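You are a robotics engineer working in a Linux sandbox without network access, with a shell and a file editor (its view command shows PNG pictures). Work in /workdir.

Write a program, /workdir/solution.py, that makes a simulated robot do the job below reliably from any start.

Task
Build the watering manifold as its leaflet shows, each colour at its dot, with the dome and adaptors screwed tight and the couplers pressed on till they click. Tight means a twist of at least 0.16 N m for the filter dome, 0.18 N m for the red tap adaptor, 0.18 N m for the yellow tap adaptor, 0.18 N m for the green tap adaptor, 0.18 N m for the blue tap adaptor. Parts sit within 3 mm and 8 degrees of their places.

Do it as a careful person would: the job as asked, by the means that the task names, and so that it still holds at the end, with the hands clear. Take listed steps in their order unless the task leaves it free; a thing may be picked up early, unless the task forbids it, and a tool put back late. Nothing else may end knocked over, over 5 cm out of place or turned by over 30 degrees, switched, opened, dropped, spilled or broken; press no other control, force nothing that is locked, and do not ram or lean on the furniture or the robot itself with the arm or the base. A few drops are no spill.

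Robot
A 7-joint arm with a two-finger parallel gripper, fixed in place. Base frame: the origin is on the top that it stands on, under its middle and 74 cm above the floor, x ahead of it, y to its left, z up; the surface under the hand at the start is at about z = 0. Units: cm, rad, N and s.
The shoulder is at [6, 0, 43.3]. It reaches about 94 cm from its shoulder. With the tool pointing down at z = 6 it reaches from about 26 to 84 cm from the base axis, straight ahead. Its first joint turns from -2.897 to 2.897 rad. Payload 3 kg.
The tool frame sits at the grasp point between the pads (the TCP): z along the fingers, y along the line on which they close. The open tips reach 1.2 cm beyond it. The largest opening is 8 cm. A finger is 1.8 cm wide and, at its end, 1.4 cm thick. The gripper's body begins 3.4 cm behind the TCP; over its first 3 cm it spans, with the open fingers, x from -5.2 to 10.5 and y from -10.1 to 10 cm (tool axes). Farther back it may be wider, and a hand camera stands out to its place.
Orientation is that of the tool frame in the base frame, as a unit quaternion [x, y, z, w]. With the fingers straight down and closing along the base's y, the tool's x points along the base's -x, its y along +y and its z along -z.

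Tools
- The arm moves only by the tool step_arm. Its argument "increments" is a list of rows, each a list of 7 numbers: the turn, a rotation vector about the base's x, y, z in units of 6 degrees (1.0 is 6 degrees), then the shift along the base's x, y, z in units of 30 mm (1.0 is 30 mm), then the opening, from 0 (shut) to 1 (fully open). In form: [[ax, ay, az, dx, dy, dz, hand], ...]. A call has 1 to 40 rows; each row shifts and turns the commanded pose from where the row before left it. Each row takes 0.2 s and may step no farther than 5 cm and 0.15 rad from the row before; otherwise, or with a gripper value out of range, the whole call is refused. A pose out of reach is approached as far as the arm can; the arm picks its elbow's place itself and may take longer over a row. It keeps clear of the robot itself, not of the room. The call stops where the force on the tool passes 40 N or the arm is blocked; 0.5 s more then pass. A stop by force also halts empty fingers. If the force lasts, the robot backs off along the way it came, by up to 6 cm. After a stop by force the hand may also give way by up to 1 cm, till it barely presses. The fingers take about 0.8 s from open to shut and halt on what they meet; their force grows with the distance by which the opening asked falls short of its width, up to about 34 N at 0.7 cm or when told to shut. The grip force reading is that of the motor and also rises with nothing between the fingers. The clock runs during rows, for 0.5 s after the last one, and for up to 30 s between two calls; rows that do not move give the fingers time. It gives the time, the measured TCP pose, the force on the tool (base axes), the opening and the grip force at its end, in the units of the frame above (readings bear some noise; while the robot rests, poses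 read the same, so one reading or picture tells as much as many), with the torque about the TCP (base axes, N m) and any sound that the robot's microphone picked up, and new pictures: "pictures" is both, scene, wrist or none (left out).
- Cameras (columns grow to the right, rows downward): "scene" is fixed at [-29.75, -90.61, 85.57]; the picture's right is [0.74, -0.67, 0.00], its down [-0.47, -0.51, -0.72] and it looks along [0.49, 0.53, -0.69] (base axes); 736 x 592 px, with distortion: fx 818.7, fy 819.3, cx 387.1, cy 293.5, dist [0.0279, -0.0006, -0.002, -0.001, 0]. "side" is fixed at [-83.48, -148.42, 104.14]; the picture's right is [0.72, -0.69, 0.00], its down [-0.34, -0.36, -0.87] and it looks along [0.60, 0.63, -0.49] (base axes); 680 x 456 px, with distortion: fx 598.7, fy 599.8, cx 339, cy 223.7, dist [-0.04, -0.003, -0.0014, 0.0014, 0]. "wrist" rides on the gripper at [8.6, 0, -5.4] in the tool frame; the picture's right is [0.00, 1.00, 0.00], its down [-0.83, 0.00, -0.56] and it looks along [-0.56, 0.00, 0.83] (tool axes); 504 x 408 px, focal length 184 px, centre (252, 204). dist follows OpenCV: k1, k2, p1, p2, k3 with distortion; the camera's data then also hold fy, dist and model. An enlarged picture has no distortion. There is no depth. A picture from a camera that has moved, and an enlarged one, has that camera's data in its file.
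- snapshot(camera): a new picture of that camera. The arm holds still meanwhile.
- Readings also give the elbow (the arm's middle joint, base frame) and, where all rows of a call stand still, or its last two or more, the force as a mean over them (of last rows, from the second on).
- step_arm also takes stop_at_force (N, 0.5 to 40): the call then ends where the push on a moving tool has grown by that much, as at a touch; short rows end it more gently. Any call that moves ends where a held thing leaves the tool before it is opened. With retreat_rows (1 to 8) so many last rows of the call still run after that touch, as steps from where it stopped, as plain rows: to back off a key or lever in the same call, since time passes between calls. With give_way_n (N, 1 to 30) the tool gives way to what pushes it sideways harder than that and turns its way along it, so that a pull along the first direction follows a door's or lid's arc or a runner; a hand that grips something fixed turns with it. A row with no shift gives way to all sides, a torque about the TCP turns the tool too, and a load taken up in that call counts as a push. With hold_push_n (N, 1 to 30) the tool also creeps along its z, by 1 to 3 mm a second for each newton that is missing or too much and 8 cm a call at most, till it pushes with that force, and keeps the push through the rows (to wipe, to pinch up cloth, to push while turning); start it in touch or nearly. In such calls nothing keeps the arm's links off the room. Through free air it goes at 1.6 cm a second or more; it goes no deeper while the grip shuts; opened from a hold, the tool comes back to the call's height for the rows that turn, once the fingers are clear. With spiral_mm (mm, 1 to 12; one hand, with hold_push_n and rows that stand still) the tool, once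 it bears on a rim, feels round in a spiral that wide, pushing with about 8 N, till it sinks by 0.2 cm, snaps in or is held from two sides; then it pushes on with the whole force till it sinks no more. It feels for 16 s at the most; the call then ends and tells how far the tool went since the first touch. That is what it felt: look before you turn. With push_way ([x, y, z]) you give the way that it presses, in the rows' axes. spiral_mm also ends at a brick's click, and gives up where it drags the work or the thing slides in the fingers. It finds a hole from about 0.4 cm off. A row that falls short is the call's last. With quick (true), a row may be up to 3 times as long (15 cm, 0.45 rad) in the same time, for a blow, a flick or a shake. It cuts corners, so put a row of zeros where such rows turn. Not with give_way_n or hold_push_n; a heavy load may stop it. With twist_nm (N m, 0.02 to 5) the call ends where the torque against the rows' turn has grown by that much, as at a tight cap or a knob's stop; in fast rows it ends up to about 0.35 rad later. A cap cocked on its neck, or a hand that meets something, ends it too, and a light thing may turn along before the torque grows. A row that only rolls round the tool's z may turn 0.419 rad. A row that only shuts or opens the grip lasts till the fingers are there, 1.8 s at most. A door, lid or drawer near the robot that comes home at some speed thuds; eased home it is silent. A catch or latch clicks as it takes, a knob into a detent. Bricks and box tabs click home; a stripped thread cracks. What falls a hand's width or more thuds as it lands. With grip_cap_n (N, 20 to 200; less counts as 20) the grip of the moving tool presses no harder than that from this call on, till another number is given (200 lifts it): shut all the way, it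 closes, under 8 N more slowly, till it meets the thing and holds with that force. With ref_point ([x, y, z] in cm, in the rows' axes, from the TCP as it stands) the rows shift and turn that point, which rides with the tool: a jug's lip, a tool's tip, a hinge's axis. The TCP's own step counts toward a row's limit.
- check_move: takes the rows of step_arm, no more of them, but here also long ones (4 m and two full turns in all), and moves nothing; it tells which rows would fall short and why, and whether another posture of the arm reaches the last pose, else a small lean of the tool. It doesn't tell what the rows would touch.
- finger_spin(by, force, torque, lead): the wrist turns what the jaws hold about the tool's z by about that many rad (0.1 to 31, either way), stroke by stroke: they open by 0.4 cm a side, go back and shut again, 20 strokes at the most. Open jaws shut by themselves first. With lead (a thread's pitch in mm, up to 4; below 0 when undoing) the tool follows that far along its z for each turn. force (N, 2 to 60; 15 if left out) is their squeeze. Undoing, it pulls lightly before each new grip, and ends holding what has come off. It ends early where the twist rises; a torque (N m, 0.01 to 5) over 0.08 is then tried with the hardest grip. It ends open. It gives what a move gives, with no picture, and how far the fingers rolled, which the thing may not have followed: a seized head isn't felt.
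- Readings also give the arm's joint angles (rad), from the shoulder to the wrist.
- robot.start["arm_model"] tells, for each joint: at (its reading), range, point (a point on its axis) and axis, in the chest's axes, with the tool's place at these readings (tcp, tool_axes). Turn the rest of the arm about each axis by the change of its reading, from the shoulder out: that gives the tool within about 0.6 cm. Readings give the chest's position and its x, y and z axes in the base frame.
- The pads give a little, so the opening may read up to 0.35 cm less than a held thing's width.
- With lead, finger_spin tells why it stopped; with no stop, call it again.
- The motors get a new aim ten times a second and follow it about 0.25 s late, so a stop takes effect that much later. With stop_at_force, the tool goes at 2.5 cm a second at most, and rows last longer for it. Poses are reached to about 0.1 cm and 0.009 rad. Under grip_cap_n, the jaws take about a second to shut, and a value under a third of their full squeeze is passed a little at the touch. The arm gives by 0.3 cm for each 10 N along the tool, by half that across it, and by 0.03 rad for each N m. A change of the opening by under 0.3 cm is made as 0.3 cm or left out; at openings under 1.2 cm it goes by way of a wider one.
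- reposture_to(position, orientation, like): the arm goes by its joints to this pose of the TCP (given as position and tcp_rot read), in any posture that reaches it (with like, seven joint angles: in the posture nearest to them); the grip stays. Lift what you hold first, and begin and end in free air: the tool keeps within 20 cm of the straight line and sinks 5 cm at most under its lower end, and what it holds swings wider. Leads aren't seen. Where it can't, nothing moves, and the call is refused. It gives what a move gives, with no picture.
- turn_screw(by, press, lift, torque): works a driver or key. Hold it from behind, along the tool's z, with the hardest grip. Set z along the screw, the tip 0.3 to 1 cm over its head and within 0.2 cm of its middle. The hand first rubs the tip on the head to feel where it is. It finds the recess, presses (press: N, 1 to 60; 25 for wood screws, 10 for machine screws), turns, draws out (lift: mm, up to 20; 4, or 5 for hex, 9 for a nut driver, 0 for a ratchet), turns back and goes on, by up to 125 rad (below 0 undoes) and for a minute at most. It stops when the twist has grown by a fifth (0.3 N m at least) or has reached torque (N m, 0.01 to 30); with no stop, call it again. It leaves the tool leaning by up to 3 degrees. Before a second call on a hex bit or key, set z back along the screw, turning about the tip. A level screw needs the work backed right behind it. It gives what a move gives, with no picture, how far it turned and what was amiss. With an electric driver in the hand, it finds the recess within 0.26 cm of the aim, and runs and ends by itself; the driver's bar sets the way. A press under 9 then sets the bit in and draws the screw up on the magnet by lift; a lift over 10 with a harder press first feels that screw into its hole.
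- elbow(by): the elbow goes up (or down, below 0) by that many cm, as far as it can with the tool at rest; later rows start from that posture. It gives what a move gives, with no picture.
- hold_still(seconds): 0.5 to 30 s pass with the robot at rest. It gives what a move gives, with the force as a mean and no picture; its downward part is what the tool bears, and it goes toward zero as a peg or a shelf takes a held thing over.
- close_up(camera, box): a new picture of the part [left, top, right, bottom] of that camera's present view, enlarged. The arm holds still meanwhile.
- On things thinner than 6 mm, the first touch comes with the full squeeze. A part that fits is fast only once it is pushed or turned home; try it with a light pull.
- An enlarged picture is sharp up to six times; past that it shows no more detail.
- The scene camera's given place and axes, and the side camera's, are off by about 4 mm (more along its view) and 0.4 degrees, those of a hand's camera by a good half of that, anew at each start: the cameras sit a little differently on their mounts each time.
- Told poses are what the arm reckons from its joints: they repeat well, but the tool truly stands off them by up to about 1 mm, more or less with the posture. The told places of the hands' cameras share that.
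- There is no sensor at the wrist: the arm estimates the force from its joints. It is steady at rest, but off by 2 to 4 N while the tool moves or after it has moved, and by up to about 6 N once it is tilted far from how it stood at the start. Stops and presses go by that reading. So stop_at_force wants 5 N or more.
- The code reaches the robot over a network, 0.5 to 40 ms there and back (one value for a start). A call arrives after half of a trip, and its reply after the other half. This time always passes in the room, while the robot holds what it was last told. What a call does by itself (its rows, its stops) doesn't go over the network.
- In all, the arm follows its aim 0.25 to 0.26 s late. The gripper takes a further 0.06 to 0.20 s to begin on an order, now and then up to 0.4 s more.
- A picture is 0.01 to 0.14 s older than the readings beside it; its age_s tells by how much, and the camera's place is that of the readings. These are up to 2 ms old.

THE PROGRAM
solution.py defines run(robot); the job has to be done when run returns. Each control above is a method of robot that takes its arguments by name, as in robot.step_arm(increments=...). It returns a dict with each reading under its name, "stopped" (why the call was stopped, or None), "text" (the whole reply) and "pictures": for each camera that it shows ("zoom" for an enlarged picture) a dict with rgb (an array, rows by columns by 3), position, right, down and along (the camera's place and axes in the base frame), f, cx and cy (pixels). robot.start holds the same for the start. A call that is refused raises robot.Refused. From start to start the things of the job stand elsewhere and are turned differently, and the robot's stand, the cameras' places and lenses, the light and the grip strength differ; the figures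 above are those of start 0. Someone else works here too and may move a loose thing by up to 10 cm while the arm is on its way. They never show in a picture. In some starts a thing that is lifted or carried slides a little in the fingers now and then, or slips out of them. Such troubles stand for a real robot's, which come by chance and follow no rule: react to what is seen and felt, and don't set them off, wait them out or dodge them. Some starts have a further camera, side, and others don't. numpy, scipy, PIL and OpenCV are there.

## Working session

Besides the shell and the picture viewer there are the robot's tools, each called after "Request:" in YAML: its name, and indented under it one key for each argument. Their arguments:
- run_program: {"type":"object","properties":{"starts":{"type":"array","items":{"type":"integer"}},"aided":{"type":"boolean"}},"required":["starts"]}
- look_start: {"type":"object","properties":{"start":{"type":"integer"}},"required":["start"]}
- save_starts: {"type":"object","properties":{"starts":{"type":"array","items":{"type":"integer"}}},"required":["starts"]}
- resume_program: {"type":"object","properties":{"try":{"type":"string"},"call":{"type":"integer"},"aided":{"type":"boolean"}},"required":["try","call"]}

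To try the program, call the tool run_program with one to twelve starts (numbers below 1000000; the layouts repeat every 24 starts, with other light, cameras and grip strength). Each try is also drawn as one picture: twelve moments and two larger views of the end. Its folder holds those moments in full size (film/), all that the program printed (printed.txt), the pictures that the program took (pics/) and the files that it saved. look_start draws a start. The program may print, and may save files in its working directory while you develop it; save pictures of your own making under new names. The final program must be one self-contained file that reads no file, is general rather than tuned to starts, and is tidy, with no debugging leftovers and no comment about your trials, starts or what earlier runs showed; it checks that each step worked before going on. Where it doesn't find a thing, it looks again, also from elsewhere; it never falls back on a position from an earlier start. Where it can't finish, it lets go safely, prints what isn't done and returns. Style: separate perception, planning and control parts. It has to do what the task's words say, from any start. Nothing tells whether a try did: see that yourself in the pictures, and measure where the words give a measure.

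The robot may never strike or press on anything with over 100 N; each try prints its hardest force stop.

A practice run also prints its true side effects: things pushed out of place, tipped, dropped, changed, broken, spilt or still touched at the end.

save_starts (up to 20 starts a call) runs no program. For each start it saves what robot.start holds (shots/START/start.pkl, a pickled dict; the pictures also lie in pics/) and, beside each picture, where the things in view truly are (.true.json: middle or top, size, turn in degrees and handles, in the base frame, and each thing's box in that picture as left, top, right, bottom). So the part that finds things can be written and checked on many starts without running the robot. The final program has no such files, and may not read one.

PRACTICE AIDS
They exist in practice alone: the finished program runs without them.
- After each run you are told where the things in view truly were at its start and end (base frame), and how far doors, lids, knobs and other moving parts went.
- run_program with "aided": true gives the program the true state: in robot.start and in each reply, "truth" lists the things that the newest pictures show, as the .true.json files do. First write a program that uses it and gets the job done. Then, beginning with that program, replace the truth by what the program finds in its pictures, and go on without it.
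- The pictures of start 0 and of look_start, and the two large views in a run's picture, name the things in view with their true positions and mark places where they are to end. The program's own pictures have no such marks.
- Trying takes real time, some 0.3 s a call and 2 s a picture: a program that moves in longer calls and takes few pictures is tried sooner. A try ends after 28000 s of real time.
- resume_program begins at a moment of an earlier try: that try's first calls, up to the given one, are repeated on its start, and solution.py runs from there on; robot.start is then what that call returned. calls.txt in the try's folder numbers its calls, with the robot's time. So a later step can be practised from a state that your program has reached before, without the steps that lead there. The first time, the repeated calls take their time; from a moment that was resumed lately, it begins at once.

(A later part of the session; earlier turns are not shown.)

```bash
cd /workdir/dev; cat dbg.py logs.py lib.sh off.py; ls ../runs; ls ../runs/020_start0
```

```text
# ---- development harness ----
import pickle, time, traceback
np.set_printoptions(precision=2, suppress=True, linewidth=200)
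LOG=[]; NOW={'hand':None,'truth':[]}
def say(*a):
    h=NOW['hand']; line='%6.1f '%(h.reply['time_s'] if h else 0)+' '.join(str(x) for x in a)
    with open('trace.txt','a') as f: f.write(line+'\n')
def short(p): return '%s %s %s t%d m%.2f'%(p.colour or '',p.shape.name.split()[-1],p.middle,round(np.degrees(p.tilt)),p.match)
def true_near(p,middle=None):
    m=p.middle if middle is None else middle
    T=[t for t in NOW['truth'] if p.shape.name in t['name'] and (p.colour or '') in t['name']]
    return min(T,key=lambda t:np.linalg.norm(t['centre']-m),default=None)
def wrap(owner,name,after=None,before=None):
    old=getattr(owner,name) if not isinstance(owner,dict) else owner[name]
    def new(*a,**k):
        if before: before(*a,**k)
        try: r=old(*a,**k)
        except Trouble as e:
            if not getattr(e,'said',0): e.said=1; say('TROUBLE in',name,':',e,'| tool',NOW['hand'].tool[:3,3],'w',NOW['hand'].width)
            raise
        if after: after(r,*a,**k)
        return r
    if isinstance(owner,dict): owner[name]=new
    else: setattr(owner,name,new)
def keep(tag,view,**k):
    v=replace(view,rgb=cv2.imencode('.jpg',view.rgb.astype(np.uint8),[1,97,cv2.IMWRITE_JPEG_SAMPLING_FACTOR,cv2.IMWRITE_JPEG_SAMPLING_FACTOR_444])[1]).__dict__
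    LOG.append(dict(tag=tag,view=v,t=NOW['hand'].reply['time_s'],truth=NOW['truth'],**k)); return len(LOG)-1
def pd(p): return dict(shape=p.shape.name,colour=p.colour,pose=p.pose,match=p.match)
def sd(S): return [(s.pose,s.half,s.margin) for s in S]
def a_identify(r,view,target,shapes,colour,solids,level=0.0,**k):
    n=keep('identify',view,target=target,shapes=[s.name for s in shapes],colour=colour,solids=sd(solids),level=level,part=pd(r)); t=true_near(r)
    say('  #%d identify'%n,short(r),'d%.0f'%np.linalg.norm(view.eye-target),('err %s tilt %d dyaw %.0f'%(r.middle-t['centre'],t['tilt'],np.degrees(wrapped(np.arctan2(r.axis[1],r.axis[0])-np.radians(t['yaw'])))*(5<t['tilt']<175))) if t else '')
def pitch_of(p): return np.degrees(np.arctan2(p.axis[0],-p.axis[2]))
def a_inhand(r,view,tool,held,opening,grey):
    n=keep('hand',view,tool=tool,held=pd(held),opening=opening,grey=grey,part=pd(r)); t=true_near(r,carry(tool,r.middle))
    say('  #%d in hand'%n,'thought',held.middle,'seen',r.middle-held.middle,'pitch %.1f m%.2f w%.2f'%(pitch_of(r),r.match,opening),('true %s tilt %d'%(carry(inverse(tool),t['centre'])-held.middle,t['tilt'])) if t else '')
def a_seat(r,view,part,solids,grey):
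    n=keep('seat',view,nominal=pd(part),solids=sd(solids),grey=grey,part=pd(r)); t=true_near(r)
    say('  #%d on seat'%n,r.middle-part.middle,'m%.2f'%r.match,('true %s tilt %d'%(t['centre']-part.middle,t['tilt'])) if t else '')
G=globals()
wrap(G,'identify',a_identify); wrap(G,'fit_in_hand',a_inhand); wrap(G,'fit_on_seat',a_seat)
wrap(G,'fit_manifold',lambda r,m,s,with_mount=False: say('  manifold',r[0][:3,3],'%.2f'%np.degrees(yaw_of(r[0])),'n',len(s),'misfit %.3f'%r[2],*((r[1][:3,3],) if with_mount else ())))
wrap(Overview,'spots',lambda r,o: say('  #%d overview'%keep('overview',o.view,manifold=o.world.manifold,bench=o.world.bench),len(r),'spots'))
wrap(Scout,'survey',lambda r,s: say('survey:',len(s.world.loose),'parts; block',bool(s.world.block)))
wrap(Scout,'look_round',before=lambda s,p,side=None: say(' look round',p))
wrap(Scout,'check_manifold',lambda r,s,sh: r>0.15 and say('  manifold moved %.2f'%r))
wrap(Builder,'fill',lambda r,s,seat: say('DONE',seat),lambda s,seat: say('SEAT',seat))
wrap(Builder,'next_move',lambda r,s,seat: say(' move',short(r.part),'open',r.opening,'skew %.0f'%np.degrees(np.arcsin(abs(r.pick.tool[:3,1]@r.part.axis))),'z',r.pick.tool[:3,2],'cost %.1f'%r.pick.cost,*(('to',r.place.tool[:3,3],'%.1f'%r.place.cost) if r.place else ())))
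wrap(Builder,'pick',lambda r,s,m: say(' picked' if r else ' NOT AS PLANNED','w',s.hand.width))
wrap(Hand,'touch',lambda r,s,g,expected=0: (r>0 or expected>0.3) and say('  touch left %.2f'%r,'at',s.tool[:3,3],'lateral',(s.tool[:3,3]-g[:3,3])[:2]))
wrap(Hand,'feel_for_bore',lambda r,s: say('  SPIRAL',s.tool[:3,3],s.reply['stopped'],s.reply['text'][-300:].replace('\n','; ')))
wrap(Hand,'press',lambda r,s,until: say('  pressed',s.tool[:3,3],s.sounds))
wrap(Hand,'shove',lambda r,s: say('  SHOVE',s.tool[:3,3],s.sounds))
TW=[]
wrap(Hand,'twist',lambda r,s,n: TW.append(r))
def a_tighten(r,s,turned,needed,idle): say('  tighten',r,'idle %.2f'%idle,np.array(TW)-idle); TW.clear()
wrap(Hand,'tighten',a_tighten)
wrap(Hand,'screw',lambda r,s,*a,**k: say('  screwed, strokes',r))
for n in ('set_down','install','lower','fasten','recover'): wrap(Builder,n)
wrap(Hand,'travel')
def a_note(r,s,reply,aim=None):
    NOW['hand']=s
    st=reply.get('stopped')
    if st and 'as much as was asked' not in st: say('  STOP',st[:110],s.tool[:3,3])
    if reply.get('heard') and 'snap' not in str(reply['heard']): say('  HEARD',reply['heard'])
wrap(Driver,'note',a_note)
class Spy:
    def __init__(s,r): s.r=r; s.start=r.start; s.Refused=r.Refused
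    def __getattr__(s,n):
        f=getattr(s.r,n)
        def g(*a,**k):
            try: r=f(*a,**k)
            except s.r.Refused as e: say('  REFUSED',n,str(e)[:90]); raise
            if r.get('pictures') and 'truth' in r: NOW['truth']=r['truth']
            return r
        return g
plain_run=run
def run(robot):
    t0=time.time()
    try: plain_run(Spy(robot))
    except Exception: say(traceback.format_exc()); print(traceback.format_exc()[-1200:])
    finally:
        pickle.dump(LOG,open('log.pkl','wb')); say('real %.0f s'%(time.time()-t0))
from off import *
SH={s.name:s for s in (SCREEN,DOME,INSERT,ADAPTOR,COUPLER)}
def part_of(d): return Part(SH[d['shape']],d['colour'],d['pose'],d['match'])
def solids_of(l): return [Solid(*s) for s in l['solids']]
def read(run):
    L=pickle.load(open(glob.glob(f'/workdir/runs/{run}*/log.pkl')[0] if '/' not in run else run,'rb'))
    for l in L:
        if isinstance(l.get('view'),dict): l['raw']=l.pop('view')
    return L
def view_of(l):
    v=dict(l['raw']); v['rgb']=cv2.imdecode(v['rgb'],1).astype(np.float32); return View(**v)
def show(l,size=300,radius=None,part=None,lines=True):
    v=view_of(l); p=part or part_of(l['part'])
    if l['tag']=='hand' and part is None: p=replace(p,pose=l['tool']@p.pose)
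    r=radius or p.shape.length*0.75
    if lines: return draw(v,p,size,r)
    return np.nan_to_num(v.patch(p.middle,r,size/2/r).rgb).clip(0,255).astype(np.uint8)
if __name__=='__main__':
    import sys
    L=read(sys.argv[1]); N=[int(a) for a in sys.argv[2:]]
    sheet([show(L[n],280,lines=k) for k in (False,True) for n in N],min(len(N),7),'m1.png')
#!/bin/bash
cd /workdir/dev; cat src/*.py > lib.py
from lib import *
import pickle,glob,time
from PIL import Image
np.set_printoptions(precision=2,suppress=True,linewidth=200)
def load(path):
    D=pickle.load(open(path,'rb'))
    for l in D['log']: l['view']=View(l['rgb'].astype(np.float32),l['camera'],l['focal'],l['centre'],clear_rows=250 if l['tag'] in('cal','survey','last') else np.inf)
    return D
def calibrate(D,tag='calzoom'):
    V=[l['view'] for l in D['log'] if l['tag']==tag]
    M=find_manifold(V[:1]); S=[(v,n,p) for v in V for n,c,p in find_dots(v,M,0.8)]
    M,E,err=fit_manifold(M,S,True); return M,E,err,len(S)
def draw(view,part,size=300,radius=4.5):
    p=view.patch(part.middle,radius,size/2/radius); im=np.ascontiguousarray(np.nan_to_num(p.rgb).clip(0,255).astype(np.uint8))
    pts,_,w=Sketch(part.shape,part.pose,p.eye).edges()
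    for u in p.project(carry(part.pose,pts)):
        cv2.circle(im,tuple(np.round((u-.5)*16).astype(int)),12,(255,0,255),-1,cv2.LINE_AA,4)
    cv2.putText(im,'%s %d %.2f'%(part.shape.name[-7:],round(np.degrees(part.tilt)),part.match),(3,14),0,.5,(0,0,0),3);cv2.putText(im,'%s %d %.2f'%(part.shape.name[-7:],round(np.degrees(part.tilt)),part.match),(3,14),0,.5,(255,255,255))
    return im
def sheet(ims,cols,out):
    h=max(i.shape[0] for i in ims); w=max(i.shape[1] for i in ims); m=np.zeros((h*((len(ims)+cols-1)//cols),w*cols,3),np.uint8)
    for k,i in enumerate(ims): m[k//cols*h:k//cols*h+i.shape[0],k%cols*w:k%cols*w+i.shape[1]]=i
    Image.fromarray(m).save(out)
def kinds(name):
    c=name.split()[0]
    if c in COLOURS: return (ADAPTOR,COUPLER),c
    return (SCREEN,DOME,INSERT),None
002_start0
004_start0
005_start0
006_start0
007_start0
008_start0
009_start0
010_start0
011_start0
012_start0
013_start0
014_start0
015_start0
016_start0
017_start0
019_start0
019_start13
020_start0
calls.txt
film
film.png
log.pkl
pics
printed.txt
solution.py
trace.txt
```

```bash
cd /workdir/runs/020_start0; cat trace.txt | cut -c1-210 | head -230
```

```text
  14.8   manifold [ 39.43 -32.36   0.  ] -85.94 n 16 misfit 0.027 [0.31 0.07 0.06]
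  18.8   #0 overview 9 spots
  18.8   #1 identify red adaptor [35.63 -3.73  1.6 ] t90 m0.85 d37 err [-0.07  0.07  0.  ] tilt 90 dyaw -5
  18.8   #2 identify yellow adaptor [ 10.06 -31.66   1.6 ] t90 m0.82 d54 err [-0.04  0.04  0.  ] tilt 90 dyaw -5
  18.8   #3 identify yellow coupler [ 27.46 -38.96   1.5 ] t90 m0.73 d48 err [-0.04  0.04  0.  ] tilt 90 dyaw 1
  18.8   #4 identify green adaptor [17.73 -5.12  1.6 ] t90 m0.64 d47 err [-0.17 -0.02  0.  ] tilt 90 dyaw -4
  18.8   #5 identify blue adaptor [ 25.44 -23.18   1.6 ] t90 m0.82 d42 err [-0.06  0.02  0.  ] tilt 90 dyaw -5
  18.8   #6 identify  insert [ 20.98 -39.52   1.07] t71 m0.37 d51 err [-0.52 -0.42 -0.23] tilt 0 dyaw -0
  18.8   #7 identify  insert [ 21.31 -15.98   1.09] t116 m0.50 d44 err [-5.59 16.42 -0.21] tilt 0 dyaw 0
  18.8   #8 identify  insert [ 26.83 -32.4    1.25] t0 m0.41 d45 err [-0.07  0.   -0.05] tilt 0 dyaw -0
  18.8   #9 identify  dome [47.18 -5.65  2.4 ] t90 m0.78 d33 err [-0.12  0.05 -0.  ] tilt 90 dyaw 1
  48.4   #10 overview 12 spots
  48.4   #11 identify blue coupler [ 16.71 -44.82   1.5 ] t90 m0.75 d50 err [ 0.01 -0.22  0.  ] tilt 90 dyaw 0
  48.4   #12 identify  insert [ 21.41 -39.33   1.25] t0 m0.46 d44 err [-0.09 -0.23 -0.05] tilt 0 dyaw -0
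  48.4   #13 identify  insert [ 24.29 -47.17   1.07] t71 m0.44 d49 err [-0.01 -0.67 -0.23] tilt 0 dyaw -0
  48.4   #14 identify  screen [ 25.66 -15.81   3.  ] t0 m0.48 d33 err [-0.04 -0.21  0.  ] tilt 0 dyaw -0
  48.4   #15 identify  insert [ 26.85 -32.53   1.25] t0 m0.52 d39 err [-0.05 -0.13 -0.05] tilt 0 dyaw -0
  66.1   #16 overview 15 spots
  66.1   #17 identify red coupler [ 18.99 -59.63   3.  ] t0 m0.70 d38 err [-0.01 -0.03  0.  ] tilt 0 dyaw -0
  66.1   #18 identify yellow adaptor [ 32.71 -60.74   3.4 ] t90 m-0.07 d48 err [ 22.61 -29.04   1.8 ] tilt 90 dyaw 140
  66.1   #19 identify yellow adaptor [ 32.54 -57.86   3.4 ] t90 m-0.01 d45 err [ 22.44 -26.16   1.8 ] tilt 90 dyaw -150
  66.1   #20 identify yellow adaptor [ 32.57 -57.85   3.4 ] t90 m-0.02 d47 err [ 22.47 -26.15   1.8 ] tilt 90 dyaw -150
  66.1   #21 identify green coupler [ 29.16 -68.89   1.5 ] t90 m0.12 d49 err [0.36 5.31 0.  ] tilt 90 dyaw -166
  78.4   #22 overview 10 spots
  78.4   #23 identify green coupler [ 28.78 -74.26   1.5 ] t90 m0.69 d41 err [-0.02 -0.06  0.  ] tilt 90 dyaw 1
  78.4   #24 identify  screen [ 34.45 -90.46   1.25] t90 m0.08 d50 err [  8.75 -74.86  -1.75] tilt 0 dyaw -0
  85.0   #25 overview 9 spots
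  85.0   #26 identify red coupler [ 61.   -90.43   1.5 ] t90 m0.23 d52 err [ 42.   -30.83  -1.5 ] tilt 0 dyaw -0
  85.0   #27 identify  insert [ 41.99 -67.67   1.25] t0 m0.67 d35 err [-0.01 -0.07 -0.05] tilt 0 dyaw 0
  85.0   #28 identify  screen [ 53.58 -88.08   1.25] t90 m-0.28 d49 err [ 27.88 -72.48  -1.75] tilt 0 dyaw -0
  85.0 survey: 15 parts; block True
  85.0 SEAT filter screen
  85.0  move  screen [ 25.66 -15.81   3.  ] t0 m0.48 open 4.5 skew 0 z [ 0.  0. -1.] cost 2.2
  97.5   #29 identify  screen [ 25.57 -15.59   3.  ] t0 m0.67 d16 err [-0.13  0.01  0.  ] tilt 0 dyaw -0
 105.5  picked w 2.45
 115.0   manifold [ 39.46 -32.3    0.08] -86.00 n 4 misfit 0.021
 115.0   #30 in hand thought [0.   0.   2.19] seen [ 0.21  0.04 -0.11] pitch -0.3 m0.77 w2.45 true [ 0.12 -0.02 -0.09] tilt 0
 124.0   touch left 0.30 at [ 38.51 -18.89  11.07] lateral [-0.01 -0.06]
 126.1   #31 on seat [-0.06 -0.05 -0.04] m0.53 true [-0.02 -0.06 -0.08] tilt 0
 126.1 DONE filter screen
 126.1 SEAT filter dome
 126.1  move  dome [47.18 -5.65  2.4 ] t90 m0.78 open 6.8 skew 0 z [ 0.65  0.27 -0.71] cost 5.6 to [44.01  4.06  4.77] 2.7
 138.1   #32 identify  dome [47.2  -5.76  2.4 ] t90 m0.82 d17 err [-0.1  -0.06 -0.  ] tilt 90 dyaw 0
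 146.1  picked w 4.73
 158.1   touch left 0.89 at [43.99  4.07  4.86] lateral [-0.02  0.01]
 160.6  move  dome [43.86  4.3   3.2 ] t0 m0.82 open 6.8 skew 0 z [ 0.  0. -1.] cost 0.3
 164.9   #33 identify  dome [43.75  4.29  3.2 ] t0 m0.62 d16 err [-0.15 -0.01 -0.  ] tilt 0 dyaw 0
 172.6  picked w 4.75
 184.4   manifold [ 39.46 -32.3    0.11] -86.01 n 4 misfit 0.016
 184.4   #34 in hand thought [-0.04  0.    1.8 ] seen [ 0.16  0.06 -0.07] pitch 0.0 m0.72 w4.75 true [ 0.14  0.03 -0.03] tilt 0
 194.9   touch left 0.97 at [ 38.46 -18.85  11.88] lateral [-0.09 -0.  ]
 195.8   STOP stopped in row 3: the torque grew by the amount asked; the commanded pose is now the measured one [ 38.46 -18.85  11.89]
 217.4   tighten False idle 0.05 [-0.01  0.03  0.09  0.05  0.06 -0.06]
 222.8   STOP stopped in row 4: the torque grew by the amount asked; the commanded pose is now the measured one [ 38.41 -18.84  11.89]
 237.8   tighten False idle 0.00 [ 0.09  0.1   0.02 -0.02  0.01]
 244.4   STOP stopped in row 8: the torque grew by the amount asked; the commanded pose is now the measured one [ 38.52 -18.88  11.74]
 277.4   tighten False idle 0.00 [-0.02 -0.03  0.04  0.07  0.13  0.02  0.12  0.01  0.1   0.08  0.05  0.03  0.02]
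 383.6   STOP stopped in row 15: the torque grew by the amount asked; the commanded pose is now the measured one [ 38.52 -18.85  11.72]
 400.7   tighten False idle 0.01 [ 0.03 -0.03  0.02  0.01 -0.08]
 408.7   STOP stopped in row 16: the torque grew by the amount asked; the commanded pose is now the measured one [ 38.53 -18.86  11.35]
 432.4   tighten True idle 0.01 [0.13 0.26 0.22 0.27 0.23 0.25 0.44 1.22]
 432.4   screwed, strokes 13
 434.9   #35 on seat [-0.07 -0.02 -0.11] m0.69 true [-0.02  0.03 -0.11] tilt 0
 434.9 DONE filter dome
 434.9 SEAT outlet 1 flow insert
 434.9  move  insert [ 26.85 -32.53   1.25] t0 m0.52 open 4.2 skew 0 z [ 0.  0. -1.] cost 0.4
 439.7   #36 identify  insert [ 26.75 -32.47   1.25] t0 m0.57 d16 err [-0.15 -0.07 -0.05] tilt 0 dyaw -0
 447.5  picked w 1.2
 451.2   manifold [ 39.46 -32.31   0.05] -86.05 n 4 misfit 0.012
 451.2   #37 in hand thought [-0.03 -0.    1.68] seen [-0.65  0.02  1.17] pitch 21.2 m0.44 w1.20 true [ 0.22  0.01 -0.04] tilt 1
 459.8   touch left 0.90 at [ 39.02 -26.32   9.73] lateral [-0.06  0.  ]
 465.9   STOP stopped in row 1: the force on the tool passed its limit at 40 N (the readings are from after the stop); the c [ 39.   -26.35   9.24]
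 466.6   pressed [ 39.   -26.35   9.24] 
 469.0   #38 on seat [-0.   -0.08  0.16] m0.71 true [ 0.05  0.02 -0.05] tilt 1
 469.0 DONE outlet 1 flow insert
 469.0 SEAT outlet 2 flow insert
 469.0  move  insert [ 21.41 -39.33   1.25] t0 m0.46 open 4.2 skew 0 z [ 0.  0. -1.] cost 0.3
 474.1   #39 identify  insert [ 21.31 -39.2    1.25] t0 m0.54 d16 err [-0.19 -0.1  -0.05] tilt 0 dyaw -0
 482.0  picked w 1.16
 485.8   manifold [ 39.44 -32.35   0.02] -86.06 n 4 misfit 0.003
 485.8   #40 in hand thought [ 0.01 -0.    1.68] seen [-0.01 -0.06  0.11] pitch -1.3 m0.47 w1.20 true [ 0.15 -0.06 -0.02] tilt 0
 496.8   touch left 1.44 at [ 39.45 -32.77  10.24] lateral [-0.02  0.07]
 507.1   STOP stopped in row 3: it sank and bears again, or is held from two sides; the commanded pose is now the measured o [ 39.34 -32.79   9.23]
 507.1   SPIRAL [ 39.34 -32.79   9.23] stopped in row 3: it sank and bears again, or is held from two sides; the commanded pose is now the measured one ol went since the first touch: [-0.17, 0.01, -0.51]; chest
 513.8   pressed [ 39.35 -32.79   9.03] 
 516.2   #41 on seat [-0.05 -0.08  0.17] m0.78 true [ 0.03 -0.05 -0.02] tilt 0
 516.2 DONE outlet 2 flow insert
 516.2 SEAT outlet 3 flow insert
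 516.2  move  insert [ 24.29 -47.17   1.07] t71 m0.44 open 4.2 skew 0 z [-0.02 -0.29 -0.96] cost 3.5 to [ 19.34 -33.78   2.05] 2.8
 534.1   #42 identify  insert [ 24.21 -47.14   1.07] t71 m0.42 d14 err [-0.09 -0.64 -0.23] tilt 0 dyaw -0
 541.8  picked w 2.05
 552.1   touch left 0.34 at [ 19.33 -33.8    1.59] lateral [-0.01 -0.02]
 554.4  move  insert [ 19.09 -33.39   1.25] t0 m0.42 open 4.2 skew 0 z [ 0.  0. -1.] cost 0.5
 560.2   #43 identify  insert [ 18.07 -33.55   1.07] t71 m0.50 d16 err [-0.03 -0.05  0.07] tilt 70 dyaw 94
 560.2  NOT AS PLANNED w 4.26
 560.2  move  insert [ 18.07 -33.55   1.07] t71 m0.50 open 4.2 skew 0 z [-0.05  0.29 -0.96] cost 3.3 to [  6.87 -38.85   2.05] 2.6
 569.7   #44 identify  insert [ 17.98 -33.52   1.07] t71 m0.64 d14 err [-0.12 -0.02  0.07] tilt 70 dyaw 94
 577.4  picked w 2.07
 591.4   touch left 0.79 at [  6.81 -38.83   2.04] lateral [-0.06  0.02]
 593.9  move  insert [ 41.99 -67.67   1.25] t0 m0.67 open 4.2 skew 0 z [ 0.  0. -1.] cost 0.4
 598.7   #45 identify  insert [ 42.01 -67.67   1.25] t0 m0.60 d16 err [ 0.01 -0.07 -0.05] tilt 0 dyaw 0
 606.4  picked w 1.2
 611.8   manifold [ 39.45 -32.36   0.  ] -86.02 n 4 misfit 0.009
 611.8   #46 in hand thought [-0.    0.    1.75] seen [ 0.12 -0.05  1.35] pitch -4.6 m0.29 w1.20 true [0.05 0.04 0.01] tilt 0
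 617.2   touch left 0.95 at [ 39.93 -39.37   9.8 ] lateral [-0.01 -0.03]
 626.8   pressed [ 39.94 -39.37   9.05] 
 629.2   #47 on seat [-0.08 -0.    0.05] m0.78 true [-0.03 -0.06 -0.  ] tilt 0
 629.2 DONE outlet 3 flow insert
 629.2 SEAT outlet 4 flow insert
 629.2  move  insert [  6.6  -38.46   1.25] t0 m0.64 open 4.2 skew 0 z [ 0.  0. -1.] cost 0.2
 633.2   #48 identify  insert [  6.47 -38.56   1.25] t0 m0.51 d16 err [-0.13 -0.06 -0.05] tilt 0 dyaw -0
 640.9  picked w 1.2
 644.9   manifold [ 39.43 -32.33  -0.06] -86.02 n 4 misfit 0.016
 644.9   #49 in hand thought [ 0.01 -0.    1.74] seen [-0.03  0.03  0.13] pitch -0.5 m0.43 w1.20 true [0.1  0.   0.02] tilt 0
 652.9   touch left 1.02 at [ 40.33 -45.89   9.8 ] lateral [-0.04 -0.08]
 663.2   pressed [ 40.32 -45.91   9.05] 
 665.6   #50 on seat [-0.01 -0.    0.21] m0.72 true [0.03 0.   0.06] tilt 0
 665.6 DONE outlet 4 flow insert
 665.6 SEAT red tap adaptor
 665.6  move red adaptor [35.63 -3.73  1.6 ] t90 m0.85 open 5.2 skew 0 z [-0.13 -0.57 -0.81] cost 4.3 to [44.42 -5.28  2.24] 2.7
 680.5   #51 identify red adaptor [35.65 -3.88  1.6 ] t90 m0.83 d12 err [-0.05 -0.08  0.  ] tilt 90 dyaw -5
 689.4  picked w 3.14
 706.5   touch left 0.69 at [44.41 -5.28  2.13] lateral [-0.01 -0.  ]
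 709.0  move red adaptor [43.97 -5.72  2.5 ] t0 m0.83 open 5.2 skew 0 z [ 0.  0. -1.] cost 0.3
 714.6   #52 identify red adaptor [43.92 -5.7   2.5 ] t0 m0.83 d15 err [-0.08  0.    0.  ] tilt 0 dyaw -0
 722.0  picked w 3.08
 729.0   manifold [ 39.44 -32.31   0.03] -86.07 n 4 misfit 0.011
 729.0   #53 in hand thought [-0.   -0.   -0.17] seen [-0.   -0.02 -0.  ] pitch -0.6 m0.84 w3.08 true [-0.   -0.02  0.02] tilt 0
 733.7   touch left 1.00 at [ 38.99 -26.32   9.26] lateral [-0.03 -0.  ]
 789.8   STOP stopped in row 6: the torque grew by the amount asked; the commanded pose is now the measured one [ 39.03 -26.29   9.23]
 804.6   tighten False idle 0.03 [ 0.07  0.    0.07 -0.04 -0.04]
 881.2   STOP stopped in row 7: the torque grew by the amount asked; the commanded pose is now the measured one [ 39.01 -26.26   8.91]
 909.1   tighten True idle 0.03 [0.12 0.29 0.21 0.   0.14 0.25 0.26 0.2  0.19 0.32 0.3 ]
 909.1   screwed, strokes 13
 911.7   #54 on seat [-0.06  0.02  0.06] m0.82 true [-0.03  0.02 -0.03] tilt 0
 911.7 DONE red tap adaptor
 911.7 SEAT yellow tap adaptor
 911.7  move yellow adaptor [ 10.06 -31.66   1.6 ] t90 m0.82 open 5.2 skew 0 z [-0.62  0.52 -0.59] cost 2.1 to [  6.45 -38.8    2.31] 2.3
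 917.9   #55 identify yellow adaptor [  9.99 -31.66   1.6 ] t90 m0.87 d17 err [-0.11  0.04  0.  ] tilt 90 dyaw -5
 925.2  picked w 3.14
 938.2   touch left 0.75 at [  6.41 -38.82   2.26] lateral [-0.04 -0.02]
 940.4  move yellow adaptor [  6.58 -38.52   2.5 ] t0 m0.87 open 5.2 skew 0 z [ 0.  0. -1.] cost 0.2
 944.7   #56 identify yellow adaptor [  6.49 -38.45   2.5 ] t0 m0.81 d15 err [-0.11  0.05  0.  ] tilt 0 dyaw 0
 952.0  picked w 3.06
 957.6   manifold [ 39.43 -32.34  -0.02] -86.16 n 4 misfit 0.011
 957.6   #57 in hand thought [-0.    0.   -0.17] seen [ 0.05  0.1  -0.02] pitch -0.4 m0.84 w3.06 true [-0.01 -0.01 -0.04] tilt 0
 964.5   touch left 1.04 at [ 39.46 -32.8    9.25] lateral [-0.    0.03]
 982.1   STOP stopped in row 11: the torque grew by the amount asked; the commanded pose is now the measured one [ 39.48 -32.83   9.21]
 998.0   tighten False idle 0.17 [ 0.   -0.15 -0.11 -0.09 -0.11]
1004.4   STOP stopped in row 7: the torque grew by the amount asked; the commanded pose is now the measured one [ 39.47 -32.84   9.09]
1020.3   tighten False idle 0.09 [-0.09 -0.12 -0.15 -0.06 -0.09]
1120.2   STOP stopped in row 13: the torque grew by the amount asked; the commanded pose is now the measured one [ 39.46 -32.8    9.04]
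1140.3   tighten True idle 0.04 [0.26 0.27 0.28 0.14 0.26 0.38 0.44]
1140.3   screwed, strokes 12
1142.7   #58 on seat [-0.06  0.05  0.04] m0.82 true [0.04 0.03 0.02] tilt 0
1142.7 DONE yellow tap adaptor
1142.7 SEAT green tap adaptor
1142.7  move green adaptor [17.73 -5.12  1.6 ] t90 m0.64 open 5.2 skew 0 z [-0.7  -0.4  -0.59] cost 4.7 to [44.31 -0.74  2.31] 2.7
1150.9   #59 identify green adaptor [17.78 -5.06  1.6 ] t90 m0.63 d19 err [-0.12  0.04  0.  ] tilt 90 dyaw -5
1160.9  picked w 3.14
1175.2   touch left 0.66 at [44.3  -0.75  2.17] lateral [-0.01 -0.01]
1177.7  move green adaptor [43.88 -0.75  2.5 ] t0 m0.63 open 5.2 skew 0 z [ 0.  0. -1.] cost 0.2
1182.1   #60 identify green adaptor [43.81 -0.8   2.5 ] t0 m0.53 d14 err [-0.19 -0.1   0.  ] tilt 0 dyaw 0
1189.3  picked w 3.14
1197.6   manifold [ 39.44 -32.3   -0.  ] -85.99 n 4 misfit 0.010
1197.6   #61 in hand thought [ 0.01  0.   -0.2 ] seen [ 0.14  0.14 -0.05] pitch -0.9 m0.76 w3.14 true [ 0.15 -0.02 -0.02] tilt 0
1208.1   touch left 1.02 at [ 39.9  -39.42   9.21] lateral [-0.02 -0.13]
1209.0   STOP stopped in row 3: the torque grew by the amount asked; the commanded pose is now the measured one [ 39.92 -39.3    9.22]
1228.6   tighten False idle 0.05 [-0.07 -0.11 -0.02  0.01  0.04]
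1271.5   STOP stopped in row 16: the torque grew by the amount asked; the commanded pose is now the measured one [ 39.78 -39.25   9.2 ]
1288.2   tighten False idle 0.10 [-0.2  -0.1  -0.15 -0.02 -0.07]
1365.1   STOP stopped in row 10: the torque grew by the amount asked; the commanded pose is now the measured one [ 39.96 -39.28   8.85]
1412.6   tighten False idle 0.09 [ 0.09  0.19  0.31  0.27  0.24  0.26  0.11  0.17 -0.05  0.04  0.14  0.24  0.05  0.27  0.17  0.14  0.21  0.19  0.06  0.07]
1419.6   STOP stopped in row 2: the torque grew by the amount asked; the commanded pose is now the measured one [ 39.92 -39.29   8.63]
1443.8   tighten False idle 0.09 [ 0.01  0.04 -0.21  0.27  0.35  0.19  0.16  0.    0.13 -0.11]
1449.2   STOP stopped in row 4: the torque grew by the amount asked; the commanded pose is now the measured one [ 39.93 -39.25   8.74]
1465.2   tighten True idle 0.07 [0.16 0.11 0.01 0.28 0.31 0.31]
1465.2   screwed, strokes 15
1467.7   #62 on seat [-0.11  0.02 -0.01] m0.70 true [-0.03 -0.02  0.  ] tilt 0
1467.7 DONE green tap adaptor
1467.7 SEAT blue tap adaptor
1467.7  move blue adaptor [ 25.44 -23.18   1.6 ] t90 m0.82 open 5.2 skew 0 z [ 0.74  0.34 -0.59] cost 2.8 to [ 26.31 -28.62   2.31] 2.5
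1476.1   #63 identify blue adaptor [ 25.39 -23.2    1.6 ] t90 m0.84 d17 err [-0.11  0.    0.  ] tilt 90 dyaw -4
1484.0  picked w 3.14
1496.0   touch left 0.90 at [ 26.35 -28.63   2.41] lateral [ 0.04 -0.01]
1498.2  move blue adaptor [ 26.59 -28.39   2.5 ] t0 m0.84 open 5.2 skew 0 z [ 0.  0. -1.] cost 0.6
1503.5   #64 identify blue adaptor [ 26.52 -28.32   2.5 ] t0 m0.80 d15 err [-0.08 -0.02  0.  ] tilt 0 dyaw 0
1511.1  picked w 3.14
1515.2   manifold [ 39.39 -32.27  -0.07] -86.02 n 4 misfit 0.010
1515.2   #65 in hand thought [-0.04  0.   -0.19] seen [0.   0.13 0.02] pitch -0.8 m0.83 w3.14 true [ 0.    0.04 -0.  ] tilt 0
1520.9   touch left 1.11 at [ 40.34 -45.82   9.25] lateral [ 0.01 -0.04]
1521.9   STOP stopped in row 3: the torque grew by the amount asked; the commanded pose is now the measured one [ 40.33 -45.82   9.25]
1536.9   tighten False idle 0.05 [-0.04 -0.03  0.05 -0.02 -0.15]
1615.2   STOP stopped in row 9: the torque grew by the amount asked; the commanded pose is now the measured one [ 40.34 -45.76   9.11]
1630.2   tighten False idle 0.01 [-0.09 -0.03 -0.07 -0.06 -0.03]
1647.3   STOP stopped in row 7: the torque grew by the amount asked; the commanded pose is now the measured one [ 40.32 -45.77   8.77]
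1662.0   tighten False idle 0.01 [ 0.02  0.05 -0.02  0.09  0.04]
1696.4   tighten False idle 0.01 [ 0.04 -0.04  0.   -0.12  0.01]
1701.4   STOP stopped in row 5: the torque grew by the amount asked; the commanded pose is now the measured one [ 40.34 -45.73   8.66]
1728.8   tighten True idle 0.02 [0.24 0.24 0.1  0.15 0.27 0.22 0.13 0.01 0.19 0.36 0.44]
1728.8   screwed, strokes 14
1731.2   #66 on seat [-0.09  0.    0.02] m0.78 true [-0.03  0.04  0.07] tilt 0
1731.2 DONE blue tap adaptor
1731.2 SEAT red hose coupler
1731.2  move red coupler [ 18.99 -59.63   3.  ] t0 m0.70 open 5.0 skew 0 z [ 0.  0. -1.] cost 0.1
1734.9   #67 identify red coupler [ 18.94 -59.55   3.  ] t0 m0.63 d15 err [-0.06  0.05  0.  ] tilt 0 dyaw -0
1742.4  picked w 2.58
1748.6   manifold [ 39.41 -32.29   0.01] -86.20 n 4 misfit 0.019
1748.6   #68 in hand thought [0.03 0.   0.76] seen [ 0.03  0.06 -0.07] pitch 0.7 m0.83 w2.58 true [-0.05 -0.02  0.  ] tilt 0
1753.3   touch left 0.67 at [ 39.03 -26.33  13.04] lateral [-0.01 -0.03]
1757.9   pressed [ 38.95 -26.3   12.92] snap
1760.1   #69 on seat [-0.07  0.04 -0.02] m0.70 true [-0.02  0.   -0.01] tilt 0
1760.1 DONE red hose coupler
1760.1 SEAT yellow hose coupler
1760.1  move yellow coupler [ 27.46 -38.96   1.5 ] t90 m0.73 open 5.0 skew 0 z [ 0.3  -0.51 -0.81] cost 7.0 to [ 23.96 -36.5    2.14] 2.3
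1770.8   #70 identify yellow coupler [ 27.44 -39.08   1.5 ] t90 m0.72 d11 err [-0.06 -0.08  0.  ] tilt 90 dyaw -1
1778.3  picked w 2.91
1790.0   touch left 0.73 at [ 23.93 -36.51   2.07] lateral [-0.03 -0.01]
1792.5  move yellow coupler [ 24.09 -35.92   3.  ] t0 m0.72 open 5.0 skew 0 z [ 0.  0. -1.] cost 0.3
1798.4   #71 identify yellow coupler [ 24.06 -36.     3.  ] t0 m0.53 d15 err [-0.04 -0.1   0.  ] tilt 0 dyaw 0
1805.7  picked w 2.58
1808.2   manifold [ 39.39 -32.3    0.01] -86.25 n 4 misfit 0.010
1808.2   #72 in hand thought [-0.01  0.    0.77] seen [ 0.14 -0.01 -0.08] pitch 0.7 m0.81 w2.58 true [ 0.09  0.01 -0.03] tilt 0
1815.3   touch left 0.51 at [ 39.42 -32.83  12.89] lateral [-0.01 -0.03]
1822.8   pressed [ 39.42 -32.84  12.86] 
1824.3   STOP stopped in row 6: the force on the tool passed its limit at 51 N (the readings are from after the stop); the c [ 39.4  -32.85  12.78]
1825.1   SHOVE [ 39.4  -32.85  12.78] 
1825.1 TROUBLE in fasten : the coupler does not click | tool [ 39.4  -32.85  12.78] w 2.58
1828.0   HEARD pop
1834.3   touch left 1.03 at [ 26.69 -38.38   4.  ] lateral [ 0.04 -0.04]
```

```bash
cd /workdir/runs/020_start0; head -30 calls.txt | cut -c1-200; awk '{print $2, $3}' calls.txt | sort | uniq -c | sort -rn | head -20; ls pics | wc -l
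```

```text
1 1.4 s step_arm
2 4.2 s reposture_to
3 5.0 s step_arm
4 5.0 s snapshot
5 5.2 s close_up
6 7.3 s reposture_to
7 8.0 s step_arm
8 8.1 s snapshot
9 8.2 s close_up
10 10.4 s reposture_to
11 11.2 s step_arm
12 11.2 s snapshot
13 11.4 s close_up
14 14.1 s reposture_to
15 14.8 s step_arm
16 14.8 s snapshot
17 15.0 s close_up
18 15.1 s snapshot
19 15.1 s snapshot
20 18.0 s reposture_to
21 18.8 s step_arm
22 18.8 s snapshot
23 19.0 s close_up
24 21.0 s close_up
25 23.1 s close_up
26 25.2 s close_up
27 27.1 s close_up
28 29.2 s close_up
29 32.5 s close_up
30 35.9 s close_up
      3 957.6 s
      3 644.9 s
      3 611.8 s
      3 485.8 s
      3 451.2 s
      3 1954.6 s
      3 1197.6 s
      2 97.5 s
      2 944.7 s
      2 917.9 s
      2 85.0 s
      2 78.4 s
      2 729.0 s
      2 714.6 s
      2 680.5 s
      2 665.6 s
      2 66.1 s
      2 633.2 s
      2 629.2 s
      2 598.7 s
256
```

```bash
cd /workdir; grep -l finger_spin dev/*.py runs/*/solution.py; for r in runs/*; do echo $r $(stat -c '%y' $r/solution.py | cut -c6-19) $(stat -c '%y' $r/film.png| cut -c6-19) $(wc -l < $r/calls.txt) $(tail -1 $r/calls.txt); done; grep -n finger_spin dev/e*.py dev/xbase.py dev/base.py | cut -c1-220
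```

```text
dev/e7.py
runs/013_start0/solution.py
runs/002_start0 12-29 00:40:12 01-01 00:00:00 14 14 0.4 s close_up
runs/004_start0 12-29 00:42:55 01-01 00:00:00 20 20 20.8 s close_up
runs/005_start0 12-29 00:45:48 01-01 00:00:00 80 80 91.8 s reposture_to
runs/006_start0 12-29 00:51:12 01-01 00:00:00 26 26 27.0 s close_up
runs/007_start0 12-29 00:52:32 01-01 00:00:00 56 56 108.5 s reposture_to
runs/008_start0 12-29 00:55:28 01-01 00:00:00 77 77 156.6 s reposture_to
runs/009_start0 12-29 00:57:53 01-01 00:00:00 49 49 63.1 s snapshot
runs/010_start0 12-29 01:00:25 01-01 00:00:00 64 64 74.2 s close_up
runs/011_start0 12-29 01:02:38 01-01 00:00:00 82 82 98.2 s reposture_to
runs/012_start0 12-29 01:04:16 01-01 00:00:00 105 105 125.3 s close_up
runs/013_start0 12-29 01:05:56 01-01 00:00:00 120 120 285.6 s close_up
runs/014_start0 12-29 01:10:28 01-01 00:00:00 177 177 293.9 s snapshot
runs/015_start0 12-29 01:14:15 01-01 00:00:00 178 178 296.5 s step_arm
runs/016_start0 12-29 01:16:05 01-01 00:00:00 282 282 449.7 s snapshot
runs/017_start0 12-29 01:20:17 01-01 00:00:00 367 367 514.6 s close_up
runs/019_start0 12-29 01:35:48 01-01 00:00:00 77 77 62.3 s snapshot
runs/019_start13 12-29 01:35:48 01-01 00:00:00 79 79 75.3 s snapshot
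runs/020_start0 12-29 02:03:57 01-01 00:00:00 1543 1543 2110.8 s step_arm
dev/e7.py:4:        d.note(robot.finger_spin(by=3.0,force=20,torque=0.25,lead=2.0)); print(d.reply['text'].replace('\n','; ')[:900]); print([k for k in d.reply if k not in ('text',)] if i==0 else ''); e.tr('dome','manifo
```

```bash
cd /workdir/runs/020_start0; tail -n +231 trace.txt | cut -c1-200; awk '{print $4}' calls.txt | sort | uniq -c
```

```text
1839.6  look round [ 24.09 -35.92   3.  ]
1841.8   #73 identify blue coupler [ 16.61 -44.66   1.5 ] t90 m0.72 d35 err [-0.09 -0.06  0.  ] tilt 90 dyaw 1
1841.8   #74 identify yellow coupler [ 26.56 -38.33   3.  ] t0 m0.42 d28 err [-0.14 -0.03  0.  ] tilt 0 dyaw 0
1841.8   #75 overview 2 spots
1841.8   #76 identify yellow coupler [ 26.56 -38.33   3.  ] t0 m0.40 d29 err [-0.14 -0.03  0.  ] tilt 0 dyaw 0
1841.8 SEAT yellow hose coupler
1841.8  look round [ 24.09 -35.92   3.  ]
1846.8   #77 identify blue coupler [ 16.61 -44.66   1.5 ] t90 m0.70 d35 err [-0.09 -0.06  0.  ] tilt 90 dyaw 1
1846.8   #78 overview 1 spots
1846.8  look round [ 24.09 -35.92   3.  ]
1852.7   #79 identify blue coupler [ 16.64 -44.71   1.5 ] t90 m0.74 d33 err [-0.06 -0.11  0.  ] tilt 90 dyaw 1
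1852.7   #80 overview 2 spots
1852.7   #81 identify yellow coupler [ 26.61 -38.35   3.  ] t0 m0.57 d31 err [-0.09 -0.05  0.  ] tilt 0 dyaw 0
1852.7  move yellow coupler [ 26.61 -38.35   3.  ] t0 m0.57 open 5.0 skew 0 z [ 0.  0. -1.] cost 0.2
1858.7   #82 identify yellow coupler [ 26.68 -38.29   3.  ] t0 m0.66 d15 err [-0.02  0.01  0.  ] tilt 0 dyaw 0
1866.2  picked w 2.58
1869.6   manifold [ 39.36 -32.3    0.03] -86.24 n 4 misfit 0.010
1869.6   #83 in hand thought [-0.01  0.    0.78] seen [0.02 0.02 0.  ] pitch -2.0 m0.80 w2.58 true [-0.05  0.05  0.06] tilt 0
1874.5   touch left 0.66 at [ 39.42 -32.82  13.06] lateral [ 0.03 -0.03]
1879.1   pressed [ 39.39 -32.78  12.93] snap
1881.5   #84 on seat [-0.06  0.01  0.07] m0.60 true [ 0.   -0.   -0.03] tilt 0
1881.5 DONE yellow hose coupler
1881.5 SEAT green hose coupler
1881.5  move green coupler [ 28.78 -74.26   1.5 ] t90 m0.69 open 5.0 skew 0 z [-0.03 -0.15 -0.99] cost 0.4 to [ 20.42 -53.85   2.02] 2.3
1887.2   #85 identify green coupler [ 28.74 -74.32   1.5 ] t90 m0.62 d16 err [-0.06 -0.12  0.  ] tilt 90 dyaw 0
1895.1  picked w 2.91
1902.2   touch left 0.81 at [ 20.46 -53.84   2.02] lateral [0.04 0.01]
1904.4  move green coupler [ 19.26 -55.92   1.5 ] t90 m0.62 open 5.0 skew 0 z [ 0.29  0.51 -0.81] cost 2.8 to [ 17.32 -56.23   2.14] 2.3
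1915.9   #86 identify green coupler [ 19.04 -55.58   1.5 ] t90 m0.59 d11 err [-0.06  0.12  0.  ] tilt 90 dyaw 90
1923.4  picked w 2.85
1935.8   touch left 0.71 at [ 17.33 -56.27   2.05] lateral [ 0.01 -0.04]
1938.4  move green coupler [ 16.74 -55.93   3.  ] t0 m0.59 open 5.0 skew 0 z [ 0.  0. -1.] cost 0.2
1943.8   #87 identify green coupler [ 16.69 -55.96   3.  ] t0 m0.46 d15 err [-0.01 -0.06  0.  ] tilt 0 dyaw 0
1951.9  picked w 2.58
1954.6   manifold [ 39.39 -32.32  -0.  ] -86.22 n 4 misfit 0.013
1954.6   #88 in hand thought [0.03 0.   0.71] seen [ 0.06  0.   -0.07] pitch 0.5 m0.78 w2.58 true [ 0.01 -0.04 -0.02] tilt 0
1960.6   touch left 0.71 at [ 39.89 -39.39  13.01] lateral [ 0.02 -0.06]
1965.8   pressed [ 39.88 -39.28  12.85] snap
1969.1   #89 on seat [-0.06  0.02  0.09] m0.46 true [-0.05  0.    0.  ] tilt 0
1969.1 DONE green hose coupler
1969.1 SEAT blue hose coupler
1969.1  move blue coupler [ 16.64 -44.71   1.5 ] t90 m0.74 open 5.0 skew 0 z [ 0.02 -0.59 -0.81] cost 6.4 to [ 22.   -43.95   2.14] 2.1
1979.7   #90 identify blue coupler [ 16.69 -44.7    1.5 ] t90 m0.65 d11 err [-0.01 -0.1   0.  ] tilt 90 dyaw 0
1987.2  picked w 2.91
2000.6   touch left 0.72 at [ 22.08 -43.91   2.05] lateral [0.08 0.04]
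2003.0  move blue coupler [ 21.78 -43.38   3.  ] t0 m0.65 open 5.0 skew 0 z [ 0.  0. -1.] cost 0.3
2008.8   #91 identify blue coupler [ 21.69 -43.42   3.  ] t0 m0.54 d15 err [-0.11 -0.02  0.  ] tilt 0 dyaw 0
2016.2   STOP stopped in row 6: the held thing left the tool; the commanded pose is now the measured one [ 21.64 -43.38  10.27]
2016.2 TROUBLE in pick : the part slipped out of the fingers | tool [ 21.64 -43.38  10.27] w 0.0
2019.2  look round [ 21.64 -43.38  10.27]
2021.3   #92 overview 1 spots
2021.3   #93 identify blue coupler [ 28.03 -44.98   1.5 ] t90 m0.65 d31 err [ 0.13 -0.08  0.1 ] tilt 96 dyaw 94
2021.3 SEAT blue hose coupler
2021.3  move blue coupler [ 28.03 -44.98   1.5 ] t90 m0.65 open 5.0 skew 0 z [ 0.15 -0.04 -0.99] cost 0.6 to [ 17.15 -44.71   2.02] 1.1
2027.9   #94 identify blue coupler [ 28.21 -45.01   1.5 ] t90 m0.55 d16 err [ 0.31 -0.11  0.1 ] tilt 96 dyaw 93
2035.4  picked w 2.89
2040.6   touch left 0.79 at [ 17.14 -44.73   2.01] lateral [-0.01 -0.02]
2043.0  move blue coupler [ 19.18 -45.91   1.5 ] t90 m0.55 open 5.0 skew 0 z [-0.7   0.4  -0.59] cost 2.9 to [ 21.27 -46.29   2.21] 2.0
2050.8   #95 identify blue coupler [ 18.44 -46.16   1.5 ] t90 m0.76 d17 err [-0.06  0.04  0.  ] tilt 90 dyaw 90
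2050.8  NOT AS PLANNED w 5.0
2050.8  move blue coupler [ 18.44 -46.16   1.5 ] t90 m0.76 open 5.0 skew 0 z [-0.71  0.39 -0.59] cost 2.6 to [ 23.98 -36.43   2.21] 2.1
2054.8   #96 identify blue coupler [ 18.45 -46.14   1.5 ] t90 m0.78 d17 err [-0.05  0.06  0.  ] tilt 90 dyaw 90
2062.4  picked w 2.89
2075.2   touch left 0.73 at [ 24.02 -36.44   2.14] lateral [ 0.04 -0.01]
2077.6  move blue coupler [ 24.16 -35.93   3.  ] t0 m0.78 open 5.0 skew 0 z [ 0.  0. -1.] cost 0.5
2085.2   #97 identify blue coupler [ 24.12 -35.91   3.  ] t0 m0.60 d15 err [-0.08 -0.01  0.  ] tilt 0 dyaw -0
2092.7  picked w 2.58
2096.4   manifold [ 39.37 -32.27  -0.07] -86.20 n 4 misfit 0.012
2096.4   #98 in hand thought [0.05 0.   0.77] seen [ 0.03  0.09 -0.04] pitch 0.4 m0.82 w2.58 true [-0.05 -0.02 -0.02] tilt 0
2101.8   touch left 0.73 at [ 40.26 -45.73  13.03] lateral [-0.05  0.01]
2107.1   pressed [ 40.25 -45.76  12.9 ] snap
2109.5   #99 on seat [-0.07 -0.01  0.14] m0.65 true [-0.06  0.04  0.07] tilt 0
2109.5 DONE blue hose coupler
2110.8 real 3024 s
     95 close_up
    224 reposture_to
     30 snapshot
   1194 step_arm
```

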